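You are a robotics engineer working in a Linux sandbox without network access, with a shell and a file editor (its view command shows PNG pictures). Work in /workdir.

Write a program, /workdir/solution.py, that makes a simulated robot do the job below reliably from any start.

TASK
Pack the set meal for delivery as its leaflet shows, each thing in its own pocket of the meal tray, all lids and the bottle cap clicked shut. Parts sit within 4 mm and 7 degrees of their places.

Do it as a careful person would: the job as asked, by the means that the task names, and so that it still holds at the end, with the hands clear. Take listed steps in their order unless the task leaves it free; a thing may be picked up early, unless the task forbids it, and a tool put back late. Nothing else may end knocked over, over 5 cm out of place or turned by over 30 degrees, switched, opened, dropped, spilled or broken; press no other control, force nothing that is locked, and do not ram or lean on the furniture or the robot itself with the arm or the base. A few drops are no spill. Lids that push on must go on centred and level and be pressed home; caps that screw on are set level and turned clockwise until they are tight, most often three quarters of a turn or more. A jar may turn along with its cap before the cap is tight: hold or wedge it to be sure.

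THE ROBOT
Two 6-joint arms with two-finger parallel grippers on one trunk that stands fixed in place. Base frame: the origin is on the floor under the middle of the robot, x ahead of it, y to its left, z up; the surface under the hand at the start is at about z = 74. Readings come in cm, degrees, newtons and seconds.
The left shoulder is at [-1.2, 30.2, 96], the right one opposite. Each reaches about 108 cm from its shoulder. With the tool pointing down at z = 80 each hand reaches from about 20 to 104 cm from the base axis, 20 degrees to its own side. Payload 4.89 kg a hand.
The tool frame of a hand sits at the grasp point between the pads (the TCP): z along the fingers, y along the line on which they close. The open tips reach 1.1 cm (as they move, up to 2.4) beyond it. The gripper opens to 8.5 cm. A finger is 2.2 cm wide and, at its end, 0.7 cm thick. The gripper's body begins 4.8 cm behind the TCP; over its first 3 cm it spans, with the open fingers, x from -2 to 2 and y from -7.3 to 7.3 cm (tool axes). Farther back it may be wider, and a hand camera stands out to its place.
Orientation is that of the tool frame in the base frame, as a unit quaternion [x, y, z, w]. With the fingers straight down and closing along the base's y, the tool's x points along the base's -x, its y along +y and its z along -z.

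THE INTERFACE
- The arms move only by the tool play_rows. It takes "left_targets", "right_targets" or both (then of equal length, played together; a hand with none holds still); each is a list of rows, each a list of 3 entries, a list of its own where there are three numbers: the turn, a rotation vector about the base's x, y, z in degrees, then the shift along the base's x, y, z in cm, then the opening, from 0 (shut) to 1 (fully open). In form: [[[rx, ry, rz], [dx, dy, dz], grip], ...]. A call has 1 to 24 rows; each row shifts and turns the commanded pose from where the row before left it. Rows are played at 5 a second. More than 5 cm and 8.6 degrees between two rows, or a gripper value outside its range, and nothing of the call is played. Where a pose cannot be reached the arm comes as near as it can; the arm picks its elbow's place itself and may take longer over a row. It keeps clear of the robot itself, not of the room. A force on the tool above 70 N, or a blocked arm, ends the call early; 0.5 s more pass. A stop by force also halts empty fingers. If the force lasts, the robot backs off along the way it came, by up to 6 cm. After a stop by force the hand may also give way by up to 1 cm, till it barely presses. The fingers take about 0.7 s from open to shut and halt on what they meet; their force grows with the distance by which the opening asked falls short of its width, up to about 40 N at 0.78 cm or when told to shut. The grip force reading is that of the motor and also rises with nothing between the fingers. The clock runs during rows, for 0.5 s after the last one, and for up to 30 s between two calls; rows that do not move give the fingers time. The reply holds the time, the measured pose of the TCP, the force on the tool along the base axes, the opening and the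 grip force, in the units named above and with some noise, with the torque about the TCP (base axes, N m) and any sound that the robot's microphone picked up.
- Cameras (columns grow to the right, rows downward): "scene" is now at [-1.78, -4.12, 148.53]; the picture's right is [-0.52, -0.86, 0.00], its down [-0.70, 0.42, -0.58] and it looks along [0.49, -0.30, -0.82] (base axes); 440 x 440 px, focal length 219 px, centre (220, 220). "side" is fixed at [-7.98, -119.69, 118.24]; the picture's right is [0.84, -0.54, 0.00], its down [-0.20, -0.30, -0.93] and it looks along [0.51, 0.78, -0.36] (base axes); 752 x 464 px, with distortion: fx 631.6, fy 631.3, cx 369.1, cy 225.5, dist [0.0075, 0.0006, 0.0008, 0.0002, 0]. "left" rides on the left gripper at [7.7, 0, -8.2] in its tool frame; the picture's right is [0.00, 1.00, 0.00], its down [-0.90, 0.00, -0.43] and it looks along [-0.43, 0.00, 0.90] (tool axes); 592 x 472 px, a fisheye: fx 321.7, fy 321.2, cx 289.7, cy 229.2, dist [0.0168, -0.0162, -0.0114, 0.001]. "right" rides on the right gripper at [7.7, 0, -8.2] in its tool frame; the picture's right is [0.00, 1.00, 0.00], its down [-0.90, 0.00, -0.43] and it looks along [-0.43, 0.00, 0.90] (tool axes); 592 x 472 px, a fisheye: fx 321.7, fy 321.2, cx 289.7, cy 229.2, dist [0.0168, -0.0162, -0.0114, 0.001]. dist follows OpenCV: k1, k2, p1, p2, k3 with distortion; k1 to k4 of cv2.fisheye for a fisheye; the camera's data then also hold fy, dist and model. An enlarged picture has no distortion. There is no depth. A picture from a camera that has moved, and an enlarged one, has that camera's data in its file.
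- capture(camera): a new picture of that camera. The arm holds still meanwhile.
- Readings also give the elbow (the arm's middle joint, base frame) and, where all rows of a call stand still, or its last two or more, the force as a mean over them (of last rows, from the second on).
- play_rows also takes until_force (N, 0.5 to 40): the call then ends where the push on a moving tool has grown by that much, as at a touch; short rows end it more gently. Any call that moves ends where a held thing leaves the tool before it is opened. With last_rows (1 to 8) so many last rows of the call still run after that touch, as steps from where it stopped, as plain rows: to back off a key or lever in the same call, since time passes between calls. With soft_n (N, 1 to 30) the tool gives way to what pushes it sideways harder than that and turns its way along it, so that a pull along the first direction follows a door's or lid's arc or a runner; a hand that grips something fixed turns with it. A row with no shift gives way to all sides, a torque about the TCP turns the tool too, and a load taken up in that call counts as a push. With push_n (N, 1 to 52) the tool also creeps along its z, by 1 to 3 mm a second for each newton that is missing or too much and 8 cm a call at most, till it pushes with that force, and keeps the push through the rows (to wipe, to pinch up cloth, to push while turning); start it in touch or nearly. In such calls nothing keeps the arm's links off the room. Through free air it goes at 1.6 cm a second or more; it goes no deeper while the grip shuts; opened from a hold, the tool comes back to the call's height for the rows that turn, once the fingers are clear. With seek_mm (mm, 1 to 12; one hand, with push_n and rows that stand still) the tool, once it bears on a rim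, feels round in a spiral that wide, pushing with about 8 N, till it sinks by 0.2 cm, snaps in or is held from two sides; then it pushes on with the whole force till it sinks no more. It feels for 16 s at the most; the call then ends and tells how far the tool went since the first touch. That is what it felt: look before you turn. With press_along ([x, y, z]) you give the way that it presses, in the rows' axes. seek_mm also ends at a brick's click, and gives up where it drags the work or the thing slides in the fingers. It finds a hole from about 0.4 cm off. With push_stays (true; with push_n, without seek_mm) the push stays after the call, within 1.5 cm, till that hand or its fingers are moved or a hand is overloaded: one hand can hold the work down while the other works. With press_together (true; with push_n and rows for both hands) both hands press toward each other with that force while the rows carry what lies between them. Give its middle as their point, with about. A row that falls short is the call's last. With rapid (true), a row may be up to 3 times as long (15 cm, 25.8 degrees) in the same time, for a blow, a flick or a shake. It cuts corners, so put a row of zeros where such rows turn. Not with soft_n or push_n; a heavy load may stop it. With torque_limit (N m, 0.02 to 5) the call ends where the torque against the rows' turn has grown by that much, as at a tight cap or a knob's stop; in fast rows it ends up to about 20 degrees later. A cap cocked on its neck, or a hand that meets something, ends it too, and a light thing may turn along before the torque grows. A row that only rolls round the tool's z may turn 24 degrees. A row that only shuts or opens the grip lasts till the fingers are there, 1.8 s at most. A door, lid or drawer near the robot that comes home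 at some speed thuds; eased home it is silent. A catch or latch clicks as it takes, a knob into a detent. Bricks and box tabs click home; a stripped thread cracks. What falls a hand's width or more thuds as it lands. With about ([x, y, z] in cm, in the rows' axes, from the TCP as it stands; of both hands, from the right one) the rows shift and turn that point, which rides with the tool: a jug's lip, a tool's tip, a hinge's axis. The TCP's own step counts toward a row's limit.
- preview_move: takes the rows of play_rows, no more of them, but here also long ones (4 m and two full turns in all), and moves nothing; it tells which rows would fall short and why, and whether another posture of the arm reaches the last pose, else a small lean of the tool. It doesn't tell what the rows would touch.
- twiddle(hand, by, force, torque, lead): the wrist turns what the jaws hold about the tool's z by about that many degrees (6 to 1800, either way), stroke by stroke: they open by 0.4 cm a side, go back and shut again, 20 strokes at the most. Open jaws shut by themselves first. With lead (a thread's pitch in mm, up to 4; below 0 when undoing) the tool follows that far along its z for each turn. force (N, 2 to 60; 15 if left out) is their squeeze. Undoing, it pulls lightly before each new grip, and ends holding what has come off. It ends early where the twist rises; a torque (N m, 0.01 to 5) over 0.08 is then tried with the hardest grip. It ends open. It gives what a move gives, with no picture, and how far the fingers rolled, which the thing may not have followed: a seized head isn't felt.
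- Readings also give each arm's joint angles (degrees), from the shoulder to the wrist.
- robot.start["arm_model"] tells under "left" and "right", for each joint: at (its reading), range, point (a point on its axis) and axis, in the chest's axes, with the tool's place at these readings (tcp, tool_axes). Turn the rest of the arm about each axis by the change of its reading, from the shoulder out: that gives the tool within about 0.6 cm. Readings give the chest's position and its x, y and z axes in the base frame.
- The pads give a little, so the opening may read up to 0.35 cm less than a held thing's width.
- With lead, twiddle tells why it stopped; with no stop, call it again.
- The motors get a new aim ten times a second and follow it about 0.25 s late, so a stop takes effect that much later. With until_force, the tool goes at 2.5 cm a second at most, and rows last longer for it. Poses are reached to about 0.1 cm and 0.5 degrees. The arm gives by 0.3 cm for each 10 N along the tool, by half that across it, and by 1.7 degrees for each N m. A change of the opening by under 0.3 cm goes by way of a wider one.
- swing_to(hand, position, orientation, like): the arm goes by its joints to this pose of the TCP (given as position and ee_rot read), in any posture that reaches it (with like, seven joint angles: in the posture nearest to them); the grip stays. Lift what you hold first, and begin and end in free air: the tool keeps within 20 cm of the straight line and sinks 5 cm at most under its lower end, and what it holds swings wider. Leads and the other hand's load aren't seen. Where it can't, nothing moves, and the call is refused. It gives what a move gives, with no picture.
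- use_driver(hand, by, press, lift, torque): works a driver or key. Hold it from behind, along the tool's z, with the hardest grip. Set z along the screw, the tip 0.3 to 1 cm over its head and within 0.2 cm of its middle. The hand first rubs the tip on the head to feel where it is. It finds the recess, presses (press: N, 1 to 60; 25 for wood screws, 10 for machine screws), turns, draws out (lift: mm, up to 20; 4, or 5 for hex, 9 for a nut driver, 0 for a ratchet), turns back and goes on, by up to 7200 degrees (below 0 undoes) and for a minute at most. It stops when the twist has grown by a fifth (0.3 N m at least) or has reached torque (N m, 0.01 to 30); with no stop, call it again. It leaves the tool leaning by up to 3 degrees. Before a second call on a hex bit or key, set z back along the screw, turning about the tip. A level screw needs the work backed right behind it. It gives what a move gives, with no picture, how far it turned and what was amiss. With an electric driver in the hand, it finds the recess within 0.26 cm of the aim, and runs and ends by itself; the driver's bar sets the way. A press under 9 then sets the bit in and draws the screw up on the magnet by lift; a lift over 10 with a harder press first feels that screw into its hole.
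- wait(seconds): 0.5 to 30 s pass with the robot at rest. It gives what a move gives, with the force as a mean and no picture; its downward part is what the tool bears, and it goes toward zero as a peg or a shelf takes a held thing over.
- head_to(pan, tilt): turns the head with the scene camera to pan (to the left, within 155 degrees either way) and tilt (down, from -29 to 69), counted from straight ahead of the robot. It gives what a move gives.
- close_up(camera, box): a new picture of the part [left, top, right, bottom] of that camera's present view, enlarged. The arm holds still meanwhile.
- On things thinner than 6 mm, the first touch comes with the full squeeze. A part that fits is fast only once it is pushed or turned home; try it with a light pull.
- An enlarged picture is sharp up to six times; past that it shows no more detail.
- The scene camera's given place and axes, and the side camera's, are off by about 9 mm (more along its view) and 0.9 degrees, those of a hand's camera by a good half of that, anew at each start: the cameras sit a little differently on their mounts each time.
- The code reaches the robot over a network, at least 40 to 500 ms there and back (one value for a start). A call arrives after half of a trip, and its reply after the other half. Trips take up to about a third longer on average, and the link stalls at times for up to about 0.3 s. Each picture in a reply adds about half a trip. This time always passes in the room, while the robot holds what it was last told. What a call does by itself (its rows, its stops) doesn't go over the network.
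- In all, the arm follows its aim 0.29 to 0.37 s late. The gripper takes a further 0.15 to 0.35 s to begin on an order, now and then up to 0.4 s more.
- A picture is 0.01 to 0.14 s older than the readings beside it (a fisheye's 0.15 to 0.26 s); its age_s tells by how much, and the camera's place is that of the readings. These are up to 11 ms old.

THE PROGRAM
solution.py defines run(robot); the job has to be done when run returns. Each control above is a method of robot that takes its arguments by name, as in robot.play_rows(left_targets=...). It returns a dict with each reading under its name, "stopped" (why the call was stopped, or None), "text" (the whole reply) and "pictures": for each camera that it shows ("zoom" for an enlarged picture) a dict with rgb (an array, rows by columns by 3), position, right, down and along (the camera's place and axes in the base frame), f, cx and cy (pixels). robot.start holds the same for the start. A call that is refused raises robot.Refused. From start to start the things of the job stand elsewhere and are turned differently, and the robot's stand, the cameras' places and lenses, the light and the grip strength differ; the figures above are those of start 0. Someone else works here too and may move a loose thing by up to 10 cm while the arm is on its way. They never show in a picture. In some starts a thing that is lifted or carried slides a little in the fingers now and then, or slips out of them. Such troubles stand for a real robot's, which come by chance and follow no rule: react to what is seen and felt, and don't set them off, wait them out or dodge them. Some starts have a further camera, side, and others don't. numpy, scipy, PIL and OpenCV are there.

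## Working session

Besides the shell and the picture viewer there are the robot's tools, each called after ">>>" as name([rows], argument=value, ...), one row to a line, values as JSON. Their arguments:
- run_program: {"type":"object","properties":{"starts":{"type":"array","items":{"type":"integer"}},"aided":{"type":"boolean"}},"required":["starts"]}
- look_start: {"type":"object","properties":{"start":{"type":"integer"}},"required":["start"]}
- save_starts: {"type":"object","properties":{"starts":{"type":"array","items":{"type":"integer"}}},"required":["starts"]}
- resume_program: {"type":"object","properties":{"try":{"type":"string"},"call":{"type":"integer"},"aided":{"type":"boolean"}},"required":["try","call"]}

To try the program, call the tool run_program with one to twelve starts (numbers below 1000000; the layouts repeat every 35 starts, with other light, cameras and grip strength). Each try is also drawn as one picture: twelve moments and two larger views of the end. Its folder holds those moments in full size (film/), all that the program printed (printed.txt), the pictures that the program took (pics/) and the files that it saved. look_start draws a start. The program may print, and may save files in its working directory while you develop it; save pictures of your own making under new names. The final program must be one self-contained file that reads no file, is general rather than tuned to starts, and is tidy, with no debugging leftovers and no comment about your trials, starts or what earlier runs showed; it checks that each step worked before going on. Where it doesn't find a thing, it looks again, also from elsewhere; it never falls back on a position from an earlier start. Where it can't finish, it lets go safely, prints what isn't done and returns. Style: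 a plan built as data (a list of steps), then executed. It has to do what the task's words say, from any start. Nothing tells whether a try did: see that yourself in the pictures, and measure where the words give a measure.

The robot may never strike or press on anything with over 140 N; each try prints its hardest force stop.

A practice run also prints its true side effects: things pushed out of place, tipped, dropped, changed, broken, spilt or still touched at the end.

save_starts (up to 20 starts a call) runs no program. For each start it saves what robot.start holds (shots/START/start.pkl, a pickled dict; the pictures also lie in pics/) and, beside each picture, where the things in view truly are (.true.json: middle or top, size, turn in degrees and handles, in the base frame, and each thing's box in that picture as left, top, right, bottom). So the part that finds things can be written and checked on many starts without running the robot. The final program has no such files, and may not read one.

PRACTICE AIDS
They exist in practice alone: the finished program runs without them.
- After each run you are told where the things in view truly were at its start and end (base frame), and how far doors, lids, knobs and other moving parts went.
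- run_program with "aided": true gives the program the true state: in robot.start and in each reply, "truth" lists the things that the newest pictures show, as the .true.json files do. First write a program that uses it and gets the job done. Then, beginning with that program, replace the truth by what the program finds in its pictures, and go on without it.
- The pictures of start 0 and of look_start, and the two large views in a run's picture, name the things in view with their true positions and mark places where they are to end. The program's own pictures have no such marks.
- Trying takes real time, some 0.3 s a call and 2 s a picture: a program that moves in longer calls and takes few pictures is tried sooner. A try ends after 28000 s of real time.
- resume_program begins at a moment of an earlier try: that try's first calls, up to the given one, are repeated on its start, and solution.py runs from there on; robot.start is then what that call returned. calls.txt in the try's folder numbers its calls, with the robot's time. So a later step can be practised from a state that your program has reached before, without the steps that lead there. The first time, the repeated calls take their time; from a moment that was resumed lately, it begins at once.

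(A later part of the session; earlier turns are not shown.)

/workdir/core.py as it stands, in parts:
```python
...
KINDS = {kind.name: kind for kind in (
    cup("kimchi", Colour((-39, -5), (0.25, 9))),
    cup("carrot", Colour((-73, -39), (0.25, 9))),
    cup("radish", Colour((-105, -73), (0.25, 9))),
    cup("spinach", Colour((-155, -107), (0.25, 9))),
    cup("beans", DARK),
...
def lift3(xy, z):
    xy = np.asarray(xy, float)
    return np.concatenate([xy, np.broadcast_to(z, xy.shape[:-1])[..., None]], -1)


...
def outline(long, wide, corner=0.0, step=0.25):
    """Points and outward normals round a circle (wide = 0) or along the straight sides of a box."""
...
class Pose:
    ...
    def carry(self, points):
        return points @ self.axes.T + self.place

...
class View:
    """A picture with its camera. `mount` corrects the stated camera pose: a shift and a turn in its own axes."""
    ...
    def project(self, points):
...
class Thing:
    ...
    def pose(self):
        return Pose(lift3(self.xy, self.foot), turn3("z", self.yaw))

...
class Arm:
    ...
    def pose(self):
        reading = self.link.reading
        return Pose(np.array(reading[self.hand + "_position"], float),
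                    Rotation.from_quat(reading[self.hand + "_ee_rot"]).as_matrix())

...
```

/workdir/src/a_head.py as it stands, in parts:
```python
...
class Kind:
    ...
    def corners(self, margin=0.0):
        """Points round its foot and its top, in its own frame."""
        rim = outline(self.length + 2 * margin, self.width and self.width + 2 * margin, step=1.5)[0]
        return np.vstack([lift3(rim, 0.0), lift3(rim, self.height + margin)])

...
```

View /workdir/runs/012_start1/film.png

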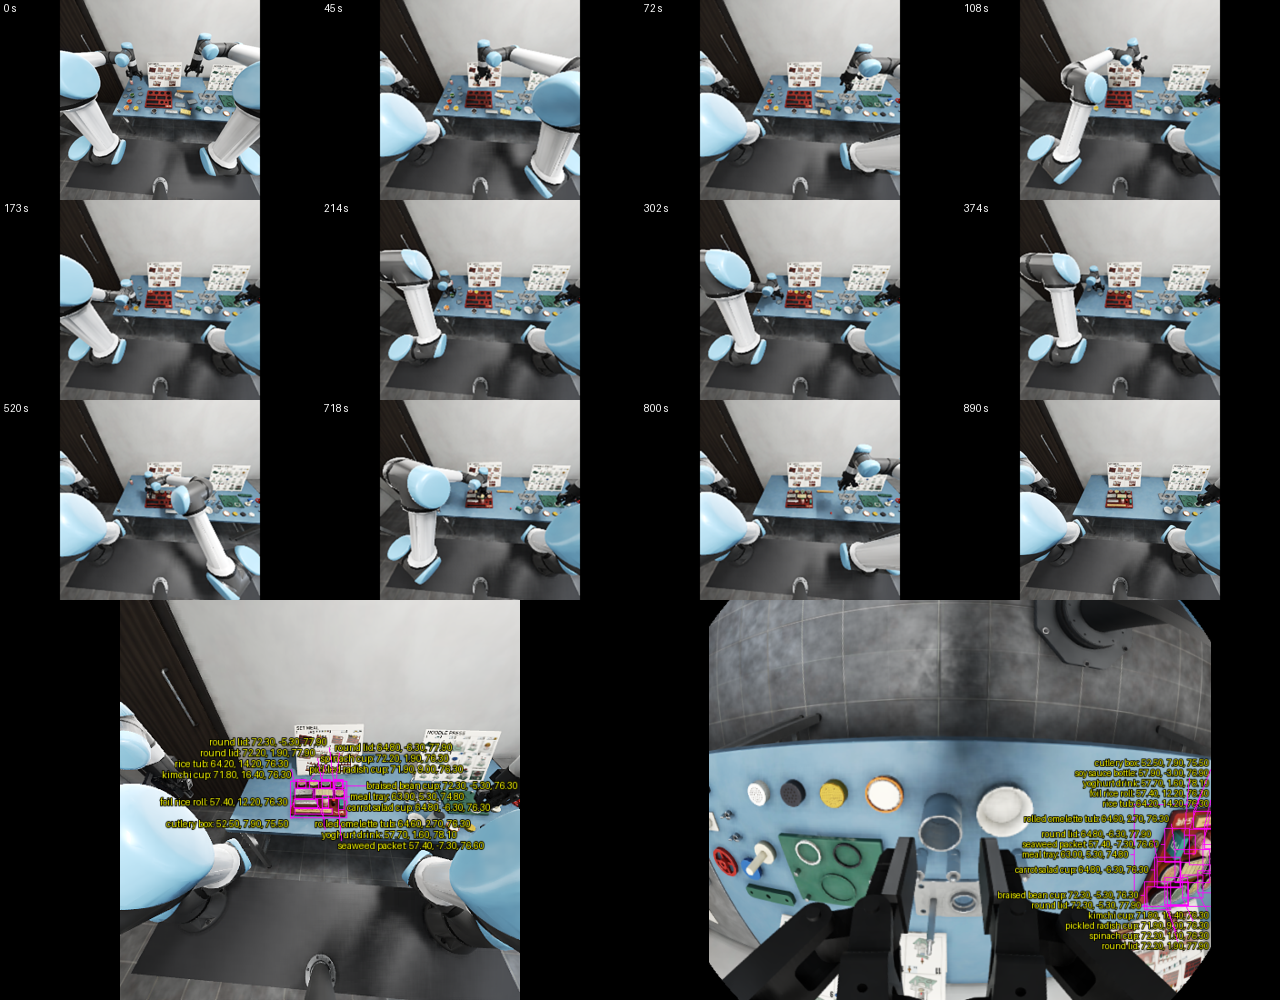

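```bash
cd /workdir && cat > lg.sh <<'E'
# usage: lg.sh run_folder  -> compact log
grep -v "stopped in row.*as much as was asked" runs/$1/log.txt | cut -c1-${2:-170}
E
sh lg.sh 012_start1 | sed -n '/== cap/,$p'; echo; sh lg.sh 012_start13 | grep -v "at grasp"
```

```text
== cap onto soy right lean 0 [0.  0.  2.6] cost 0.50 t 793.9
  pick #75 [ 51.68 -29.89] [ 0.34 -1.04] 0.0 0.23
!! the cap was not where it had been
spotted [('cutlery', [76.3, -25.8], 0.95), ('cap', [45.8, -28.3], 0.95)] lacking []
== cap onto soy right lean 0 [0.  0.  2.6] cost 0.45 t 814.8
  pick #79 [ 45.96 -28.25] [0.13 0.1 ] 0.0 0.55
  at grasp [-0.03  0.06 -0.05] [0.  0.5 0. ]
  gripped 1.83 1.6 [0.02 0.09 0.1 ] [-0.03  0.07 -0.05]
  held #80 [0.03 0.14 0.   0.   0.   0.  ] 0.83 free [-0.1   0.    0.22  0.    5.97 -0.  ] 0.92 w 1.83
  tray [ 0.05 -0.01] -0.02 0.95 155
  below #80 [57.78 -2.97] [0. 0.] 0.0 0.0
      truth soy sauce bottle [ 0.02 -0.13]  0 [74.4, 79.4]
  lowered True [ 0.07 -0.    0.01] [ 0.3 -0.7  1.6] 1
  placed #81 [57.95 -2.86] [0.17 0.11] 0.0 0.55
      truth soy sauce bottle [-0.05 -0.14]  0 [74.4, 79.4]
== cutlery into its pocket right lean 0 [0.   0.   3.68] cost 2.22 t 848.4
  pick #82 [ 76.41 -25.61] [0.08 0.23] -0.2 0.93
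      truth cutlery box [ 0.09 -0.19] 0.2 0 [74.0, 76.2]
  at grasp [ 0.1  -0.05  0.03] [ 0.2 -0.1 -0.7]
  gripped 2.41 2.4 [ 0.   -0.01 -0.19] [ 0.1  -0.05  0.03]
  held #83 [-0.    0.02  0.    0.    0.    0.16] 0.54 free [ 0.02  0.    0.07  0.    0.5  -0.  ] 0.54 w 2.41
  tray [-0.02  0.02] -0.06 1.0 37
  lowered True [ 0.01 -0.06 -0.03] [ 1.   1.2 -0.2] 0
  placed #84 [52.52  8.03] [ 0.09 -0.06] -0.14 0.68
      truth cutlery box [-0.02 -0.13] -0.5 0 [74.4, 76.6]
real 1317 s cpu 26 s, 85 pictures, 468 calls

tray [ 48.8 -44.8] -88.0 0.51
calibrated right [ 47.51 -44.39] -88.87 [-0.12  0.01 -0.7   0.12  0.18  0.66] 0.89
spotted [('cutlery', [62.5, -73.1], 0.94), ('radish', [29.0, -32.6], 0.93), ('carrot', [30.0, -16.1], 0.91), ('rice', [50.0, -66.9], 0.9), ('kimchi', [40.0, -17.6], 0.89)
== kimchi into its pocket right lean 0 [0.   0.   3.87] cost 0.43 t 83.1
  pick #16 [ 40.11 -17.68] [ 0.09 -0.04] 0.0 1.0
      truth kimchi cup [-0.11 -0.02]  0 [74.0, 77.8]
  gripped 5.08 5.1 [0.07 0.04 0.29] [-0.05 -0.04 -0.07]
  held #17 [0.08 0.02 0.   0.   0.   0.  ] 0.74 free [-0.18  0.    0.06 -0.   -1.92 -0.  ] 0.88 w 5.08
  tray [-0.01  0.01] 0.01 0.87 313
  lowered True [ 0.03  0.04 -0.02] [ 0.2 -0.1 -0.3] 0
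  placed #18 [ 56.38 -33.4 ] [ 0.14 -0.  ] 0.0 0.92
      truth kimchi cup [-0.18  0.  ]  0 [74.4, 78.2]
== radish into its pocket right lean 15 [ 0.18 -0.03  4.08] cost 1.16 t 141.4
  pick #19 [ 28.97 -32.56] [-0.04  0.08] 0.0 0.79
      truth pickled radish cup [-0.17 -0.04]  0 [74.0, 77.8]
  gripped 5.04 5.1 [-0.35 -0.09  2.27] [ 0.05  0.   -0.05]
  held #20 [0.01 0.03 0.   0.   0.   0.  ] 1.0 free [ 0.19 -0.   -0.07  0.    2.06 -0.  ] 1.0 w 5.04
  tray [0.05 0.01] 0.02 0.85 428
  lowered True [0.07 0.04 0.03] [1.3 0.3 0.6] 0
  placed #21 [ 56.52 -40.47] [0.09 0.12] 0.0 1.0
      truth pickled radish cup [-0.12 -0.03]  0 [74.4, 78.2]
== spinach into its pocket right lean 0 [0.   0.   3.87] cost 0.55 t 180.3
  pick #22 [ 51.47 -13.12] [-0.04  0.27] 0.0 1.0
      truth spinach cup [-0.17 -0.08]  0 [74.0, 77.8]
  gripped 5.09 5.1 [ 0.03 -0.12  0.31] [-0.04  0.03  0.  ]
  held #23 [0.06 0.13 0.   0.   0.   0.  ] 0.86 free [-0.18  0.    0.08 -0.   -1.75 -0.  ] 0.93 w 5.09
  tray [0.01 0.04] 0.03 0.9 315
  lowered True [0.   0.02 0.02] [0.  0.5 0.9] 0
  placed #24 [ 56.62 -47.75] [ 0.04 -0.01] 0.0 0.9
      truth spinach cup [-0.12 -0.05]  0 [74.4, 78.2]
== beans into its pocket right lean 0 [0.   0.   3.87] cost 0.43 t 220.6
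  pick #25 [31.21 -8.06] [-0.05 -0.18] 0.0 0.98
      truth braised bean cup [-0.11 -0.04]  0 [74.0, 77.8]
  gripped 5.01 5.1 [ 0.06 -0.03  0.09] [-0.08 -0.07  0.01]
  held #26 [ 0.09  0.01 -0.    0.    0.    0.  ] 0.85 free [-0.18  0.    0.06  0.   -1.94  0.  ] 0.96 w 5.01
  tray [ 0.02 -0.01] -0.03 0.89 214
  lowered True [ 0.03  0.06 -0.02] [-1.   1.1  0.6] 0
  placed #27 [ 56.77 -54.91] [0.02 0.05] 0.0 0.88
      truth braised bean cup [-0.07 -0.09]  0 [74.4, 78.2]
== carrot into its pocket right lean 0 [0.   0.   3.87] cost 0.37 t 262.3
  pick #28 [ 30.14 -16.24] [ 0.13 -0.1 ] 0.0 0.95
      truth carrot salad cup [-0.14 -0.06]  0 [74.0, 77.8]
  gripped 5.08 5.1 [-0.15  0.04  0.31] [ 0.06 -0.01 -0.01]
  held #29 [ 0.11  0.08 -0.    0.    0.    0.  ] 0.98 free [-0.   -0.   -0.01 -0.    2.35 -0.  ] 0.91 w 5.08
  tray [-0.   -0.02] -0.01 0.9 266
  lowered True [0.07 0.06 0.  ] [-0.3  1.  -0.1] 0
  placed #30 [ 49.26 -55.92] [0.1  0.01] 0.0 0.85
      truth carrot salad cup [-0.06  0.02]  0 [74.4, 78.2]
== cup lid onto kimchi right lean 0 [0.  0.  2.1] cost 0.50 t 302.4
  pick #31 [40.15 -7.38] [-0.11  0.01] 0.0 0.89
  gripped 5.69 5.7 [ 0.03 -0.04 -0.03] [0.01 0.05 0.  ]
  held #32 [0.1  0.12 0.   0.   0.   0.  ] 0.38 free [-0.16  0.    0.2  -0.    3.13  0.  ] 0.85 w 5.69
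  tray [-0.01  0.03] 0.03 0.85 236
  below #32 [ 56.29 -33.35] [0. 0.] 0.0 0.0
      truth kimchi cup [-0.09 -0.05]  0 [74.4, 78.2]
  lowered True [ 0.03  0.02 -0.03] [-0.9 -0.3  1.6] 1
  placed #33 [ 56.32 -33.33] [0.03 0.03] 0.0 0.64
      truth kimchi cup [-0.02 -0.07]  0 [74.4, 78.2]
== cup lid onto radish right lean 0 [0.  0.  2.1] cost 0.51 t 343.7
  pick #34 [ 51.82 -22.56] [0.06 0.08] 0.0 0.93
      truth round lid [-0.12 -0.04]  0 [74.0, 75.0]
  gripped 5.72 5.7 [-0.05 -0.08  0.18] [ 0.04  0.06 -0.05]
  held #35 [0.13 0.09 0.   0.   0.   0.  ] 0.39 free [-0.15  0.    0.17  0.    3.21 -0.  ] 0.83 w 5.72
  tray [-0.02 -0.02] -0.0 0.87 284
  below #35 [ 56.42 -40.57] [0. 0.] 0.0 0.0
      truth pickled radish cup [-0.02  0.07]  0 [74.4, 78.2]
  lowered True [-0.04  0.03  0.7 ] [ 0.   1.1 -0.3] 0
  pressed True [-0.09  0.05 -0.01] [-1.1 -0.3  2.1] 1
  placed #36 [ 56.39 -40.33] [-0.03  0.24] 0.0 0.6
      truth pickled radish cup [ 0.01 -0.07]  0 [74.4, 78.2]
      truth round lid [ 0.01 -0.07]  0 [77.4, 78.4]
== cup lid onto spinach right lean 0 [0.  0.  2.1] cost 0.58 t 384.3
  pick #37 [48.56 -4.12] [0.05 0.01] 0.0 0.85
  gripped 5.61 5.7 [ 0.2  -0.04  0.18] [-0.06 -0.04  0.08]
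  held #38 [-0.01  0.01  0.    0.    0.    0.  ] 0.46 free [-0.01  0.    0.16 -0.    2.98  0.  ] 0.81 w 5.61
  tray [0.04 0.15] 0.14 0.86 272
  below #38 [ 56.62 -47.59] [0. 0.] 0.0 0.0
      truth spinach cup [-0.12 -0.01]  0 [74.4, 78.2]
     > 421.4 None ['heard: snap']
  lowered False [ 0.01  0.04 -0.04] [-1.6  0.4 10. ] 1
  placed #39 [ 56.53 -47.49] [-0.09  0.1 ] 0.0 0.61
      truth spinach cup [-0.03 -0.11]  0 [74.4, 78.2]
== cup lid onto beans right lean 0 [0.  0.  2.1] cost 0.60 t 425.2
  pick #40 [ 61.09 -18.78] [-0.17 -0.15] 0.0 0.88
      truth round lid [-0.09 -0.02]  0 [74.0, 75.0]
  gripped 5.74 5.7 [0.   0.01 0.18] [-0.02  0.02 -0.02]
  held #41 [0.18 0.11 0.   0.   0.   0.  ] 0.32 free [-0.16 -0.    0.2  -0.    3.23  0.  ] 0.79 w 5.74
  tray [-0.  0.] -0.01 0.84 178
  below #41 [ 56.78 -54.79] [0. 0.] 0.0 0.0
      truth braised bean cup [-0.08 -0.01]  0 [74.4, 78.2]
  lowered True [ 0.07  0.01 -0.04] [ 0.1 -0.1 -0.5] 1
  placed #42 [ 56.75 -54.58] [-0.03  0.21] 0.0 0.6
      truth braised bean cup [ 0.05 -0.12]  0 [74.4, 78.2]
      truth round lid [ 0.05 -0.12]  0 [77.4, 78.4]
== cup lid onto carrot right lean 0 [0.  0.  2.1] cost 0.71 t 465.7
  pick #43 [ 70.35 -13.25] [0.34 0.39] 0.0 0.88
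      truth round lid [-0.05 -0.05]  0 [74.0, 75.0]
  gripped 5.66 5.7 [-0.1   0.1   0.17] [-0.05 -0.04 -0.02]
  held #44 [0.04 0.05 0.   0.   0.   0.  ] 0.57 free [-0.12 -0.    0.21 -0.   -3.63 -0.  ] 0.77 w 5.66
  tray [0.01 0.02] -0.01 0.92 282
  below #44 [ 49.21 -55.75] [0. 0.] 0.0 0.0
      truth carrot salad cup [-0.01 -0.05]  0 [74.4, 78.2]
  lowered True [-0.05 -0.04  0.78] [-0.7 -0.4  1.4] 0
  pressed True [ 0.04 -0.08  0.73] [-0.6  0.3  3.1] 0
     > 513.8 stopped in row 2 (right hand): it sank and bears again, or is held from two sides; the commanded pose is now the measured one ['the right tool went since the
  sought [0.03 0.16 0.01] [0.24 0.68 7.97] 1
  placed #45 [ 49.15 -55.53] [-0.06  0.22] 0.0 0.79
      truth carrot salad cup [-0.05 -0.07]  0 [74.4, 78.2]
      truth round lid [-0.05 -0.07]  0 [77.4, 78.4]
== rice into its pocket right lean 0 [0.   0.   3.85] cost 0.76 t 517.8
  pick #46 [ 50.19 -66.78] [0.17 0.11] 0.28 0.75
      truth rice tub [-0.19 -0.12] -0.3 0 [74.0, 77.8]
  gripped 5.2 5.2 [ 0.03 -0.06  0.21] [-0.05  0.   -0.04]
  held #47 [-0.12  0.24 -0.    0.   -0.   -0.19] 0.9 free [-0.17 -0.   -0.17  0.   -2.35  0.  ] 0.92 w 5.2
  tray [0.04 0.01] 0.13 0.94 59
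  lowered True [-0.01 -0.03  0.01] [ 0.5  0.2 -0.1] 0
  placed #48 [ 48.64 -35.18] [-0.12 -0.04] -0.15 0.63
      truth rice tub [-0.14 -0.02] -0.3 0 [74.4, 78.2]
== omelette into its pocket right lean 0 [0.   0.   3.85] cost 0.71 t 549.0
  pick #49 [ 40.9  -80.18] [ 0.14 -0.05] 1.87 0.76
      truth rolled omelette tub [-0.2  -0.12] 0.1 0 [74.0, 77.8]
  gripped 5.23 5.2 [0.02 0.05 0.15] [-0.06  0.08  0.05]
  held #50 [-0.11  0.23 -0.    0.   -0.   -0.52] 0.71 free [ 0.68  0.    0.55 -0.    8.57  0.  ] 0.55 w 5.23
  tray [-0.06  0.01] -0.05 0.95 153
  lowered True [ 0.03 -0.02  0.  ] [-0.4 -0.1  0.2] 0
  placed #51 [ 48.98 -46.77] [-0.01 -0.04] -0.19 0.75
      truth rolled omelette tub [-0.08  0.07] -0.2 0 [74.4, 78.2]
== tub lid onto rice right lean 0 [0.   0.   2.08] cost 0.67 t 590.9
  pick #52 [ 42.24 -67.72] [ 0.23 -0.09] -2.48 0.84
  gripped 5.89 5.8 [0.11 0.13 0.  ] [-0.07 -0.   -0.04]
  held #53 [-0.03  0.06  0.    0.   -0.    0.09] 0.66 free [-0.03  0.   -0.05  0.   -1.06 -0.  ] 0.7 w 5.89
  tray [ 0.01 -0.05] -0.09 0.7 108
  below #53 [ 48.7  -35.09] [-0.04  0.1 ] 0.99 0.77
      truth rice tub [-0.2  -0.11] -1.3 0 [74.4, 78.2]
  lowered True [0.07 0.03 0.78] [0.1 0.2 1.9] 0
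  pressed True [0.08 0.03 0.75] [-0.1  0.8  3.3] 0
     > 641.6 None ['the right tool went since the first touch: [0.02, -0.03, -0.04]']
  sought [0.1  0.   0.69] [-0.39  0.19  7.91] 0
  placed #54 [ 48.74 -35.24] [-0.   -0.05] 0.51 0.5
      truth rice tub [-0.14  0.04] -0.8 0 [74.4, 78.2]
== tub lid onto omelette right lean 0 [0.   0.   2.08] cost 0.86 t 645.9
  pick #55 [ 51.2  -83.08] [0.19 0.06] -1.83 0.83
  gripped 5.87 5.8 [ 0.18 -0.08  0.01] [0.02 0.03 0.05]
  held #56 [-0.04  0.09  0.   -0.    0.   -0.4 ] 0.81 free [-0.06  0.   -0.11 -0.   -2.4   0.  ] 0.95 w 5.87
  tray [ 0.07 -0.06] 0.01 0.84 148
  below #56 [ 49.14 -46.72] [0.06 0.11] -0.19 0.61
      truth rolled omelette tub [-0.24 -0.08] -0.1 0 [74.4, 78.2]
  lowered True [0.02 0.04 0.79] [-0.5 -1.2  1.9] 0
  pressed True [0.01 0.01 0.76] [ 0.1 -0.8  2.8] 0
     > 702.5 None ['the right tool went since the first touch: [0.09, 0.17, -0.03]']
  sought [0.11 0.2  0.74] [-0.4  -0.21  7.87] 0
  placed #57 [ 49.45 -46.77] [0.37 0.07] 0.68 0.59
      truth rolled omelette tub [-0.45 -0.03] 0.0 0 [74.4, 78.2]
== roll into its pocket right lean 0 [0.   0.   3.75] cost 0.54 t 706.7
  pick #58 [ 31.23 -71.29] [-0.03  0.1 ] 0.05 0.53
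      truth foil rice roll [-0.13  0.19] 0.5 0 [74.0, 77.8]
  gripped 4.0 4.0 [0.14 0.01 0.39] [ 0.04  0.02 -0.05]
  held #59 [ 0.25  0.18  0.    0.    0.   -0.26] 0.57 free [ 0.   -0.    0.    0.    0.03  0.  ] 0.5 w 4.0
  tray [0.   0.04] 0.0 0.97 31
  lowered True [0.02 0.03 0.02] [-0.1  0.9 -1.7] 0
  placed #60 [ 42.09 -37.28] [ 0.03 -0.13] 0.1 0.54
      truth foil rice roll [-0.19  0.08] -0.4 0 [74.4, 78.2]
== yoghurt into its pocket right lean 0 [0.   0.   5.47] cost 0.65 t 747.7
  pick #61 [56.71 -3.97] [-0.05 -0.08] 0.0 1.0
      truth yoghurt drink [-0.11 -0.03]  0 [74.0, 81.5]
  gripped 3.73 3.8 [-0.02  0.17  0.07] [-0.07 -0.01 -0.09]
  held #62 [0. 0. 0. 0. 0. 0.] 0.0 free [0. 0. 0. 0. 0. 0.] 0.0 w 3.73
  tray [-0.02 -0.01] -0.05 0.96 135
  lowered True [ 0.03 -0.01  0.92] [-0.6 -1.8 -1.4] 0
     > 805.3 None ['the right tool went since the first touch: [0.16, 0.15, 0.01]']
  sought [ 0.2   0.18 -0.02] [-0.95 -0.86  6.91] 0
  placed #63 [ 42.43 -47.59] [0.15 0.26] -0.0 0.48
      truth yoghurt drink [-0.13 -0.01]  0 [74.4, 81.9]
== soy into its pocket right lean 0 [0.   0.   3.98] cost 0.55 t 810.3
  pick #64 [28.23 -0.25] [-0.29  0.14] 0.0 0.51
      truth soy sauce bottle [-0.03  0.05]  0 [74.0, 79.0]
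  gripped 2.41 2.4 [-0.08 -0.09  0.03] [-0.02 -0.07  0.  ]
  held #65 [0. 0. 0. 0. 0. 0.] 0.0 free [0. 0. 0. 0. 0. 0.] 0.0 w 2.41
  tray [0.12 0.15] -0.86 0.61 81
  lowered True [-0.09  0.09 -0.  ] [ 0.8 -0.4  1.6] 0
  placed #66 [ 42.42 -52.4 ] [ 0.03 -0.07] 0.0 0.49
      truth soy sauce bottle [-0.22  0.2 ]  0 [74.4, 79.4]
== seaweed into its pocket right lean 0 [0.   0.   4.39] cost 0.60 t 849.5
  pick #67 [ 30.74 -83.6 ] [-0.02  0.03] -2.41 0.85
      truth seaweed packet [-0.04 -0.1 ] 0.4 0 [74.0, 78.5]
  gripped 2.19 2.2 [0.03 0.05 0.11] [ 0.01  0.01 -0.02]
  held #68 [0. 0. 0. 0. 0. 0.] 0.0 free [0. 0. 0. 0. 0. 0.] 0.0 w 2.19
  tray [-0.01  0.04] -0.13 1.0 93
  lowered True [-0.06  0.01  1.17] [-0.3 -1.   1.1] 0
     > 889.5 stopped in row 2 (right hand): it sank and bears again, or is held from two sides; the commanded pose is now the measured one ['the right tool went since the
  sought [-0.23 -0.05  0.  ] [-0.54  0.25  7.76] 0
  placed #69 [ 41.73 -56.49] [-0.04 -0.02] 0.36 0.89
      truth seaweed packet [-0.13 -0.01] 0.4 0 [74.4, 78.9]
== cap onto soy right lean -22 [0.   0.54 2.84] cost 5.17 t 893.0
  pick #70 [ 39.43 -88.88] [0.16 0.01] 0.0 0.52
  gripped 1.8 1.6 [0.31 0.2  0.11] [ 0.09 -0.03  0.03]
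  held #71 [ 0.02 -0.06 -0.01  0.    0.    0.  ] 0.79 free [ 0.18 -0.   -0.25  0.    2.81  0.  ] 0.77 w 1.8
  tray [-0.04 -0.01] 0.01 0.93 111
  below #71 [ 42.35 -52.18] [0.04 0.09] 0.0 0.74
      truth soy sauce bottle [-0.15 -0.02]  0 [74.4, 79.4]
  lowered True [ 0.08 -0.14  0.99] [0.1 0.  1.5] 0
  pressed True [ 0.14 -0.07 -0.  ] [1.7 0.4 4.3] 1
  placed #72 [ 42.28 -52.24] [-0.03  0.03] 0.0 0.55
      truth soy sauce bottle [-0.08 -0.06]  0 [74.4, 79.4]
== cutlery into its pocket right lean 0 [0.   0.   3.68] cost 2.08 t 938.1
  pick #73 [ 62.55 -73.12] [0.04 0.02] -1.04 0.96
      truth cutlery box [-0.05  0.02] 0.0 0 [74.0, 76.2]
  gripped 2.38 2.4 [0.08 0.12 0.34] [ 0.05 -0.01 -0.02]
  held #74 [ 0.    0.14 -0.   -0.   -0.   -0.39] 0.73 free [ 0.07  0.    0.31 -0.    1.42  0.  ] 0.9 w 2.38
  tray [0.04 0.05] 0.01 0.97 61
  lowered True [-0.04 -0.05  1.11] [ 1.3 -0.1 -0.9] 0
     > 995.2 None ['the right tool went since the first touch: [0.13, -0.32, 0.0]']
  sought [ 0.11 -0.36 -0.01] [-0.55  0.06  7.28] 0
  placed #75 [ 37.31 -41.44] [ 0.02 -0.39] 0.84 0.74
      truth cutlery box [-0.11 -0.06] -0.1 0 [74.4, 76.6]
real 1536 s cpu 24 s, 76 pictures, 440 calls
```

```bash
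cd /workdir && cat > sh.py <<'E'
"""load shots of a run; helpers"""
import pickle, numpy as np, cv2, sys
from core import *
def load(run):
    return pickle.load(open(f'runs/{run}/shots.pkl','rb'))
def mk(s, mount=None, cast=None):
    pic=dict(s['pic']); pic['rgb']=cv2.imdecode(s['jpg'],1)
    return View({'pictures':{s['hand']:pic}}, s['hand'], Pose(s['place'],s['axes']), s['width'], s['mount'] if mount is None else mount, s['cast'] if cast is None else cast)
def thing(d): return Thing(KINDS[d['kind']], d['xy'], d['yaw'], d['foot'], d['score'])
def crop(v, pts, size=420, pad=14, draw=(), box=None):
    px=v.project(pts); lo=px.min(0)-pad; hi=px.max(0)+pad
    lo=np.maximum(lo,0); hi=np.minimum(hi,[591,471])
    if box is not None: lo,hi=np.array(box[:2],float),np.array(box[2:],float)
    if np.isscalar(size): size=(size,size)
    k=min(size[0]/(hi-lo)[0], size[1]/(hi-lo)[1]); c=(lo+hi)/2
    M=np.array([[k,0,size[0]/2-k*c[0]],[0,k,size[1]/2-k*c[1]]])
    im=cv2.warpAffine(np.ascontiguousarray(v.picture['rgb']),M,tuple(size),flags=cv2.INTER_CUBIC)
    for p,col in draw:
        for q in v.project(p)*k+M[:,2]:
            if np.all(np.abs(q)<5000): cv2.circle(im,tuple(np.round(q*16).astype(int)),14,col,-1,cv2.LINE_AA,4)
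    return im
def ringpts(kind,pose,step=0.4):
    return np.vstack([pose.carry(lift3(outline(r.length,r.width,r.corner,step)[0],r.z)) for r in kind.rings])
def sheet(ims,cols,path,labels=None):
    for i,im in enumerate(ims):
        if labels: cv2.putText(im,str(labels[i]),(4,14),0,0.45,(255,255,0),1)
    while len(ims)%cols: ims.append(np.zeros_like(ims[0]))
    cv2.imwrite(path,np.vstack([np.hstack(ims[i:i+cols]) for i in range(0,len(ims),cols)])[...,::-1])
E
cat > t1.py <<'E'
from sh import *
S=load('012_start1')['shots']
ims=[];idx=[21,22,23,36,37,38,57,58,59]
for i in idx:
    ims.append(np.ascontiguousarray(mk(S[i]).picture['rgb']))
sheet(ims,3,'/tmp/a.png',idx)
E
python t1.py
```

```text
(no output)
```

View /tmp/a.png

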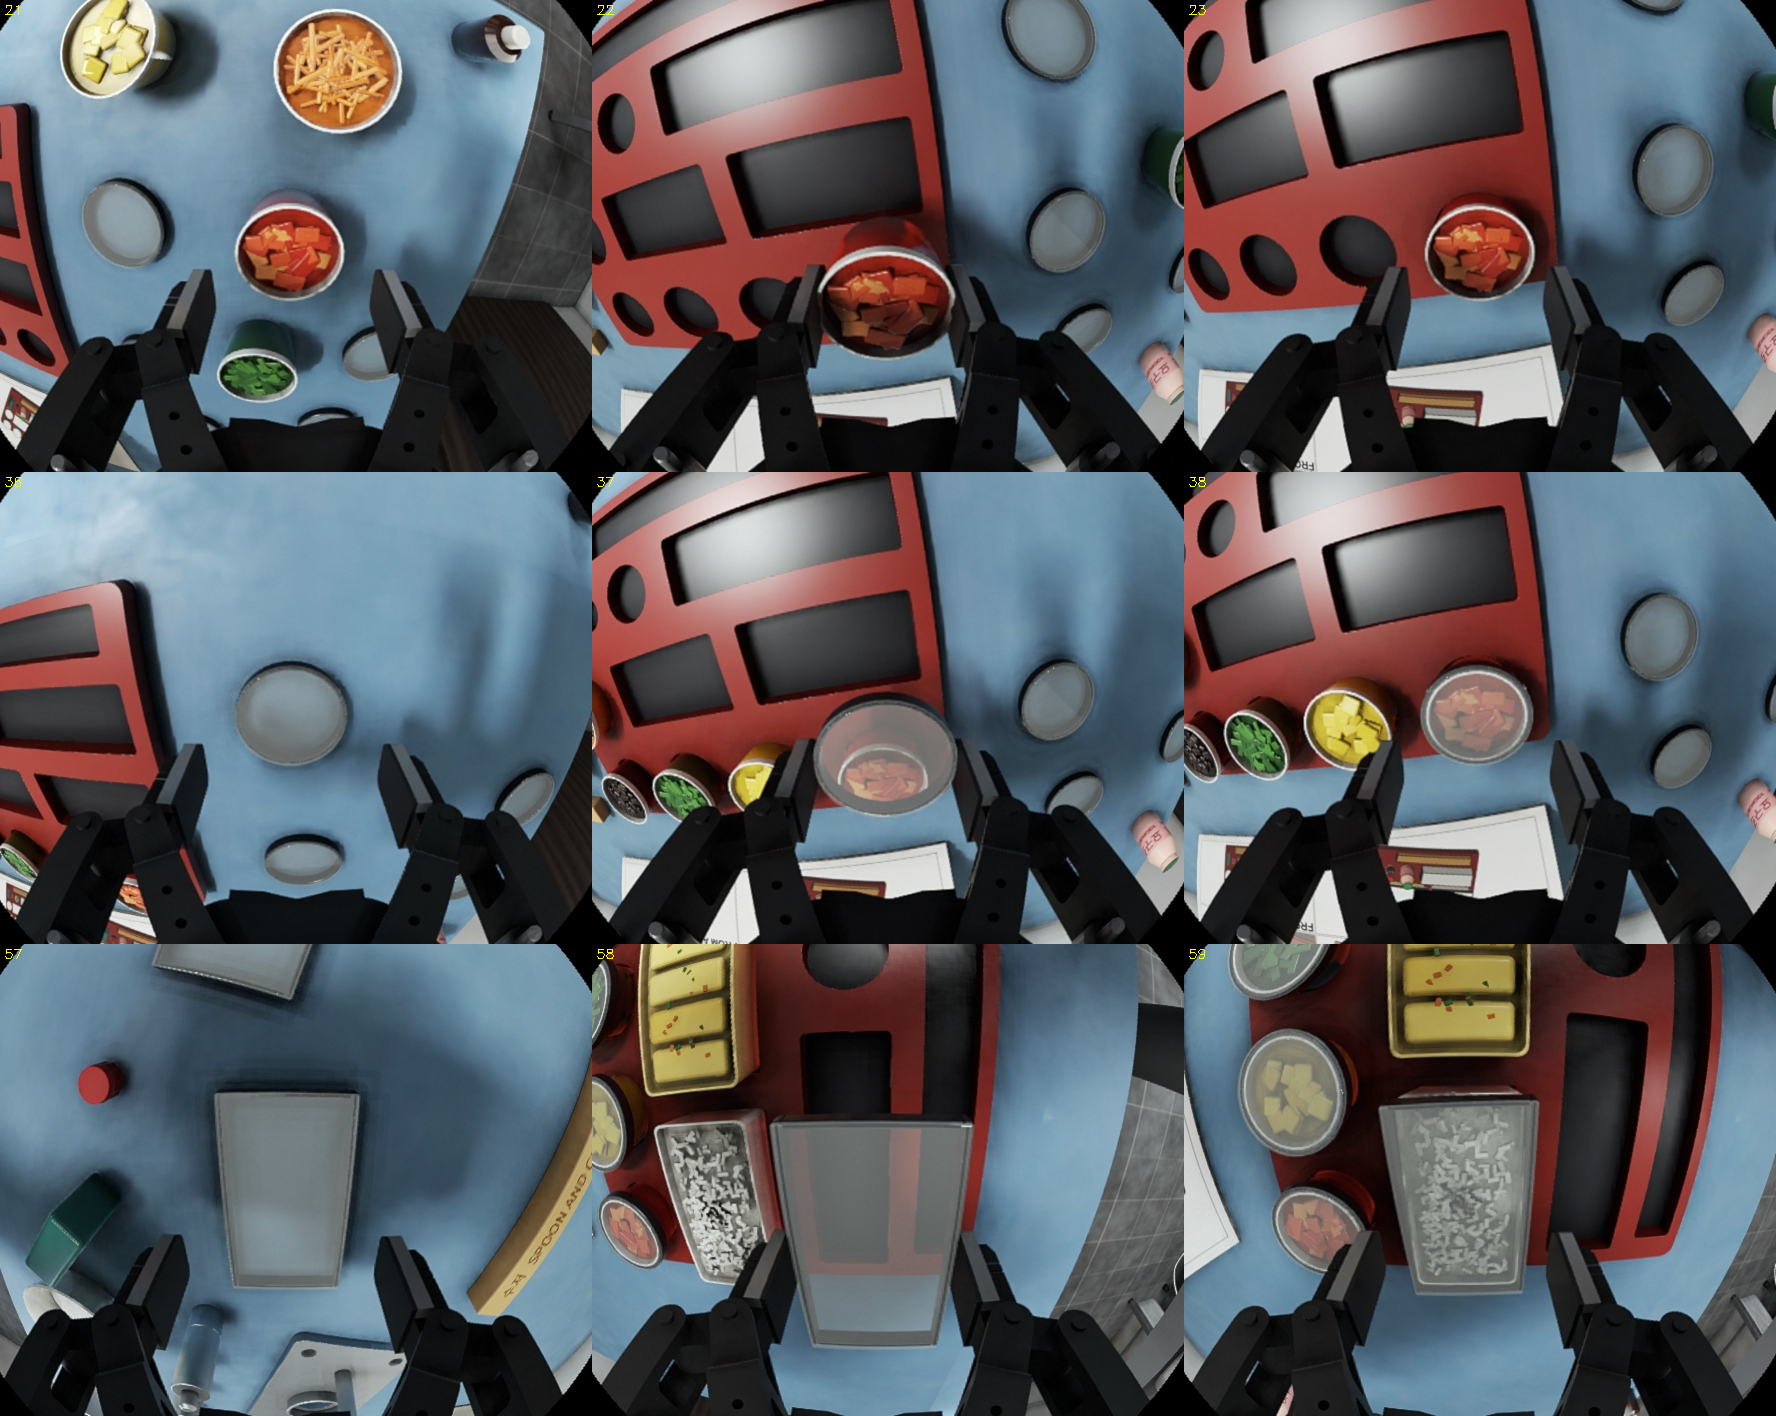

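```bash
cd /workdir && cat > t2.py <<'E'
from sh import *
run=sys.argv[1]; idx=[int(a) for a in sys.argv[2].split(',')]; size=int(sys.argv[3]) if len(sys.argv)>3 else 420; cols=int(sys.argv[4]) if len(sys.argv)>4 else 3
S=load(run)['shots']
ims=[];lab=[]
for i in idx:
    v=mk(S[i])
    for t in S[i]['tags']:
        if t[0]=='held':
            k=KINDS[t[1]]; p=Pose(*t[3])
        else:
            th=thing(t[2]); k=th.kind; p=th.pose
        ims.append(crop(v,p.carry(k.corners()),size,draw=[(ringpts(k,p),(0,255,0))])); lab.append(f'{i} {t[0]} {k.name}')
sheet(ims,cols,'/tmp/a.png',lab)
E
python t2.py 012_start1 21,22,23,36,37,38 520
```

```text
(no output)
```

View /tmp/a.png

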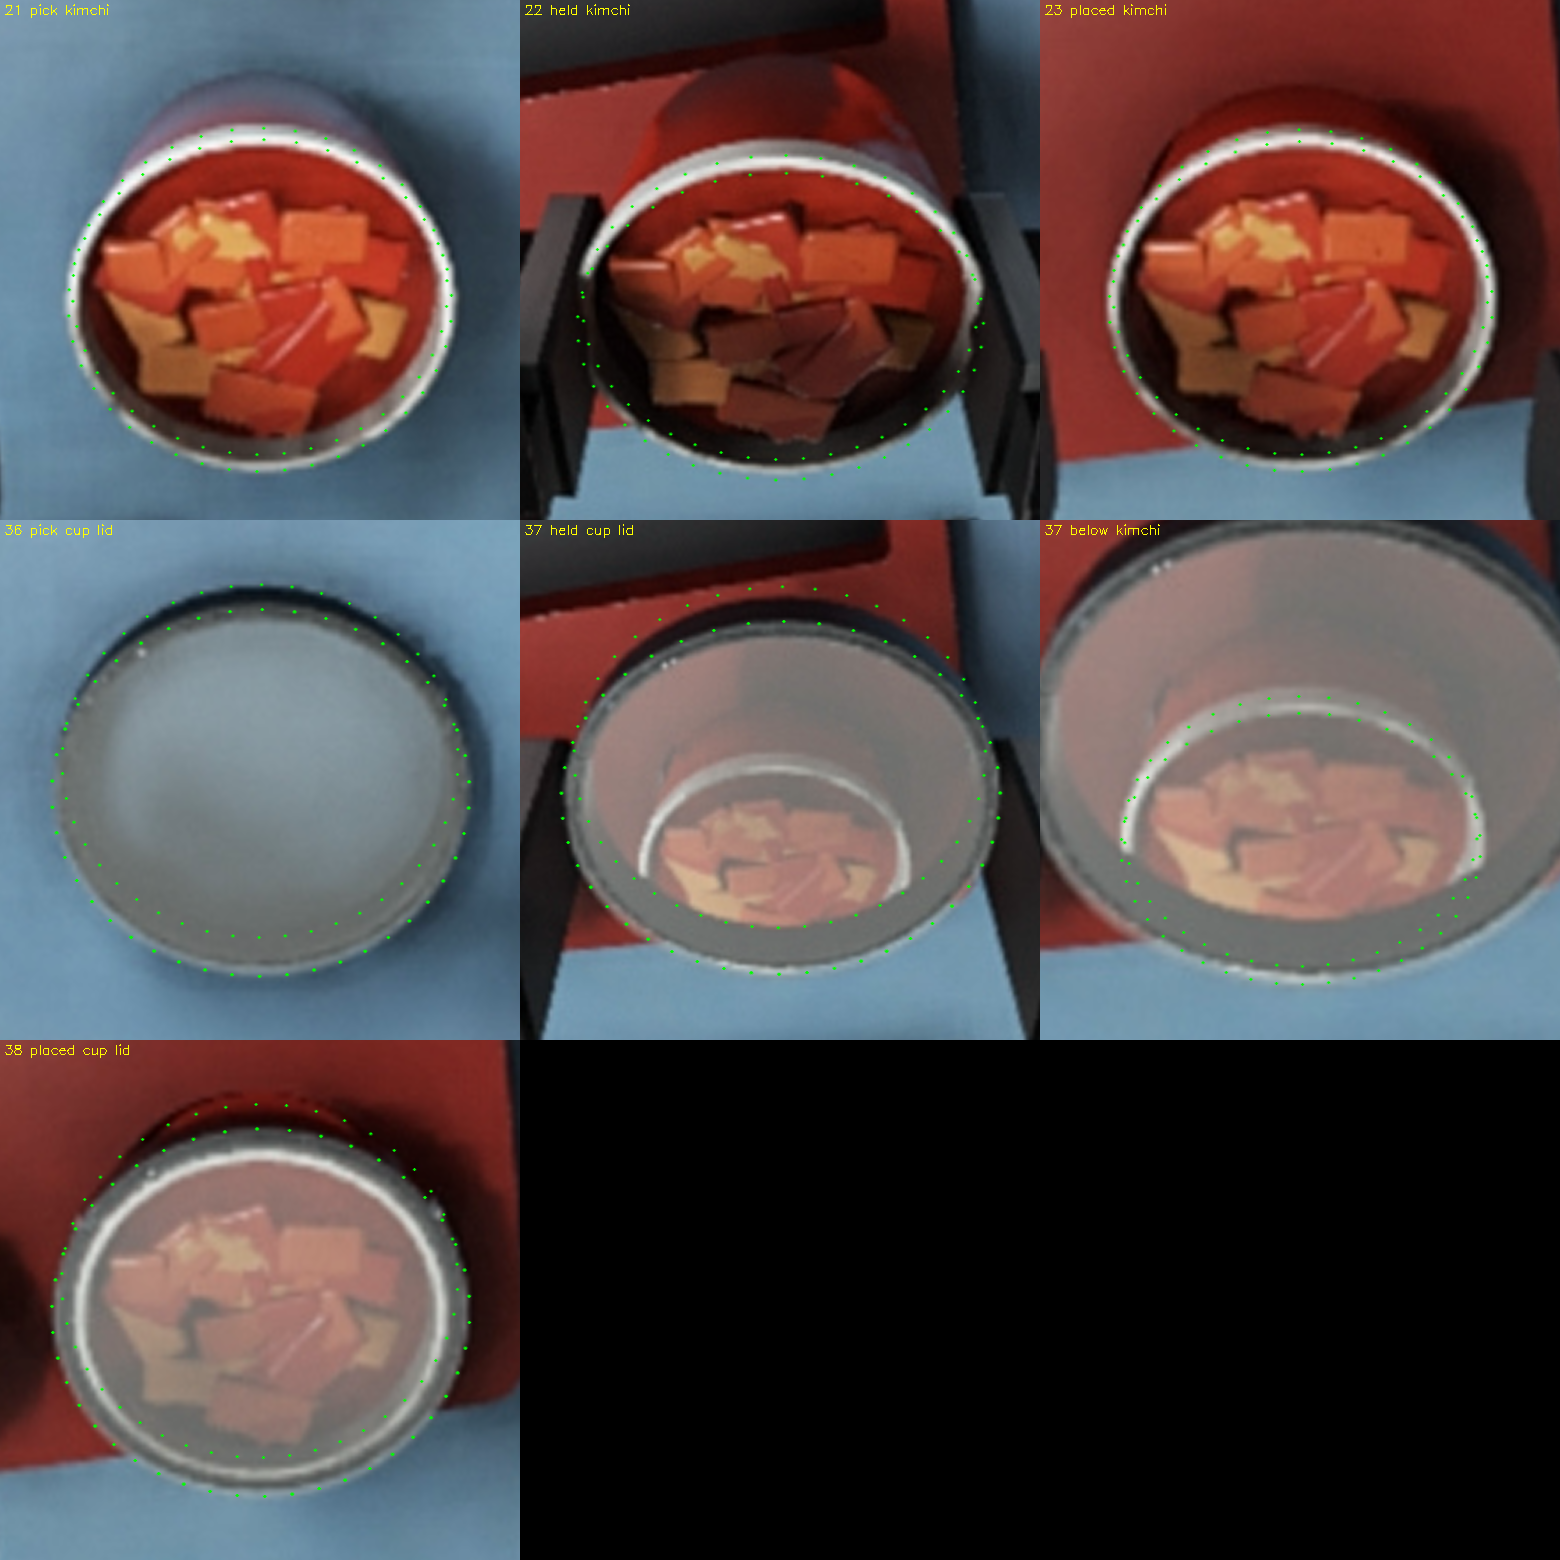

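```bash
cd /workdir && python t2.py 012_start1 51,52,53,57,58,59,61,62 520 && cp /tmp/a.png /tmp/b.png && python t2.py 012_start1 63,64,65,66,67,68,69,70,71,72,73,74 400 3
```

```text
(no output)
```

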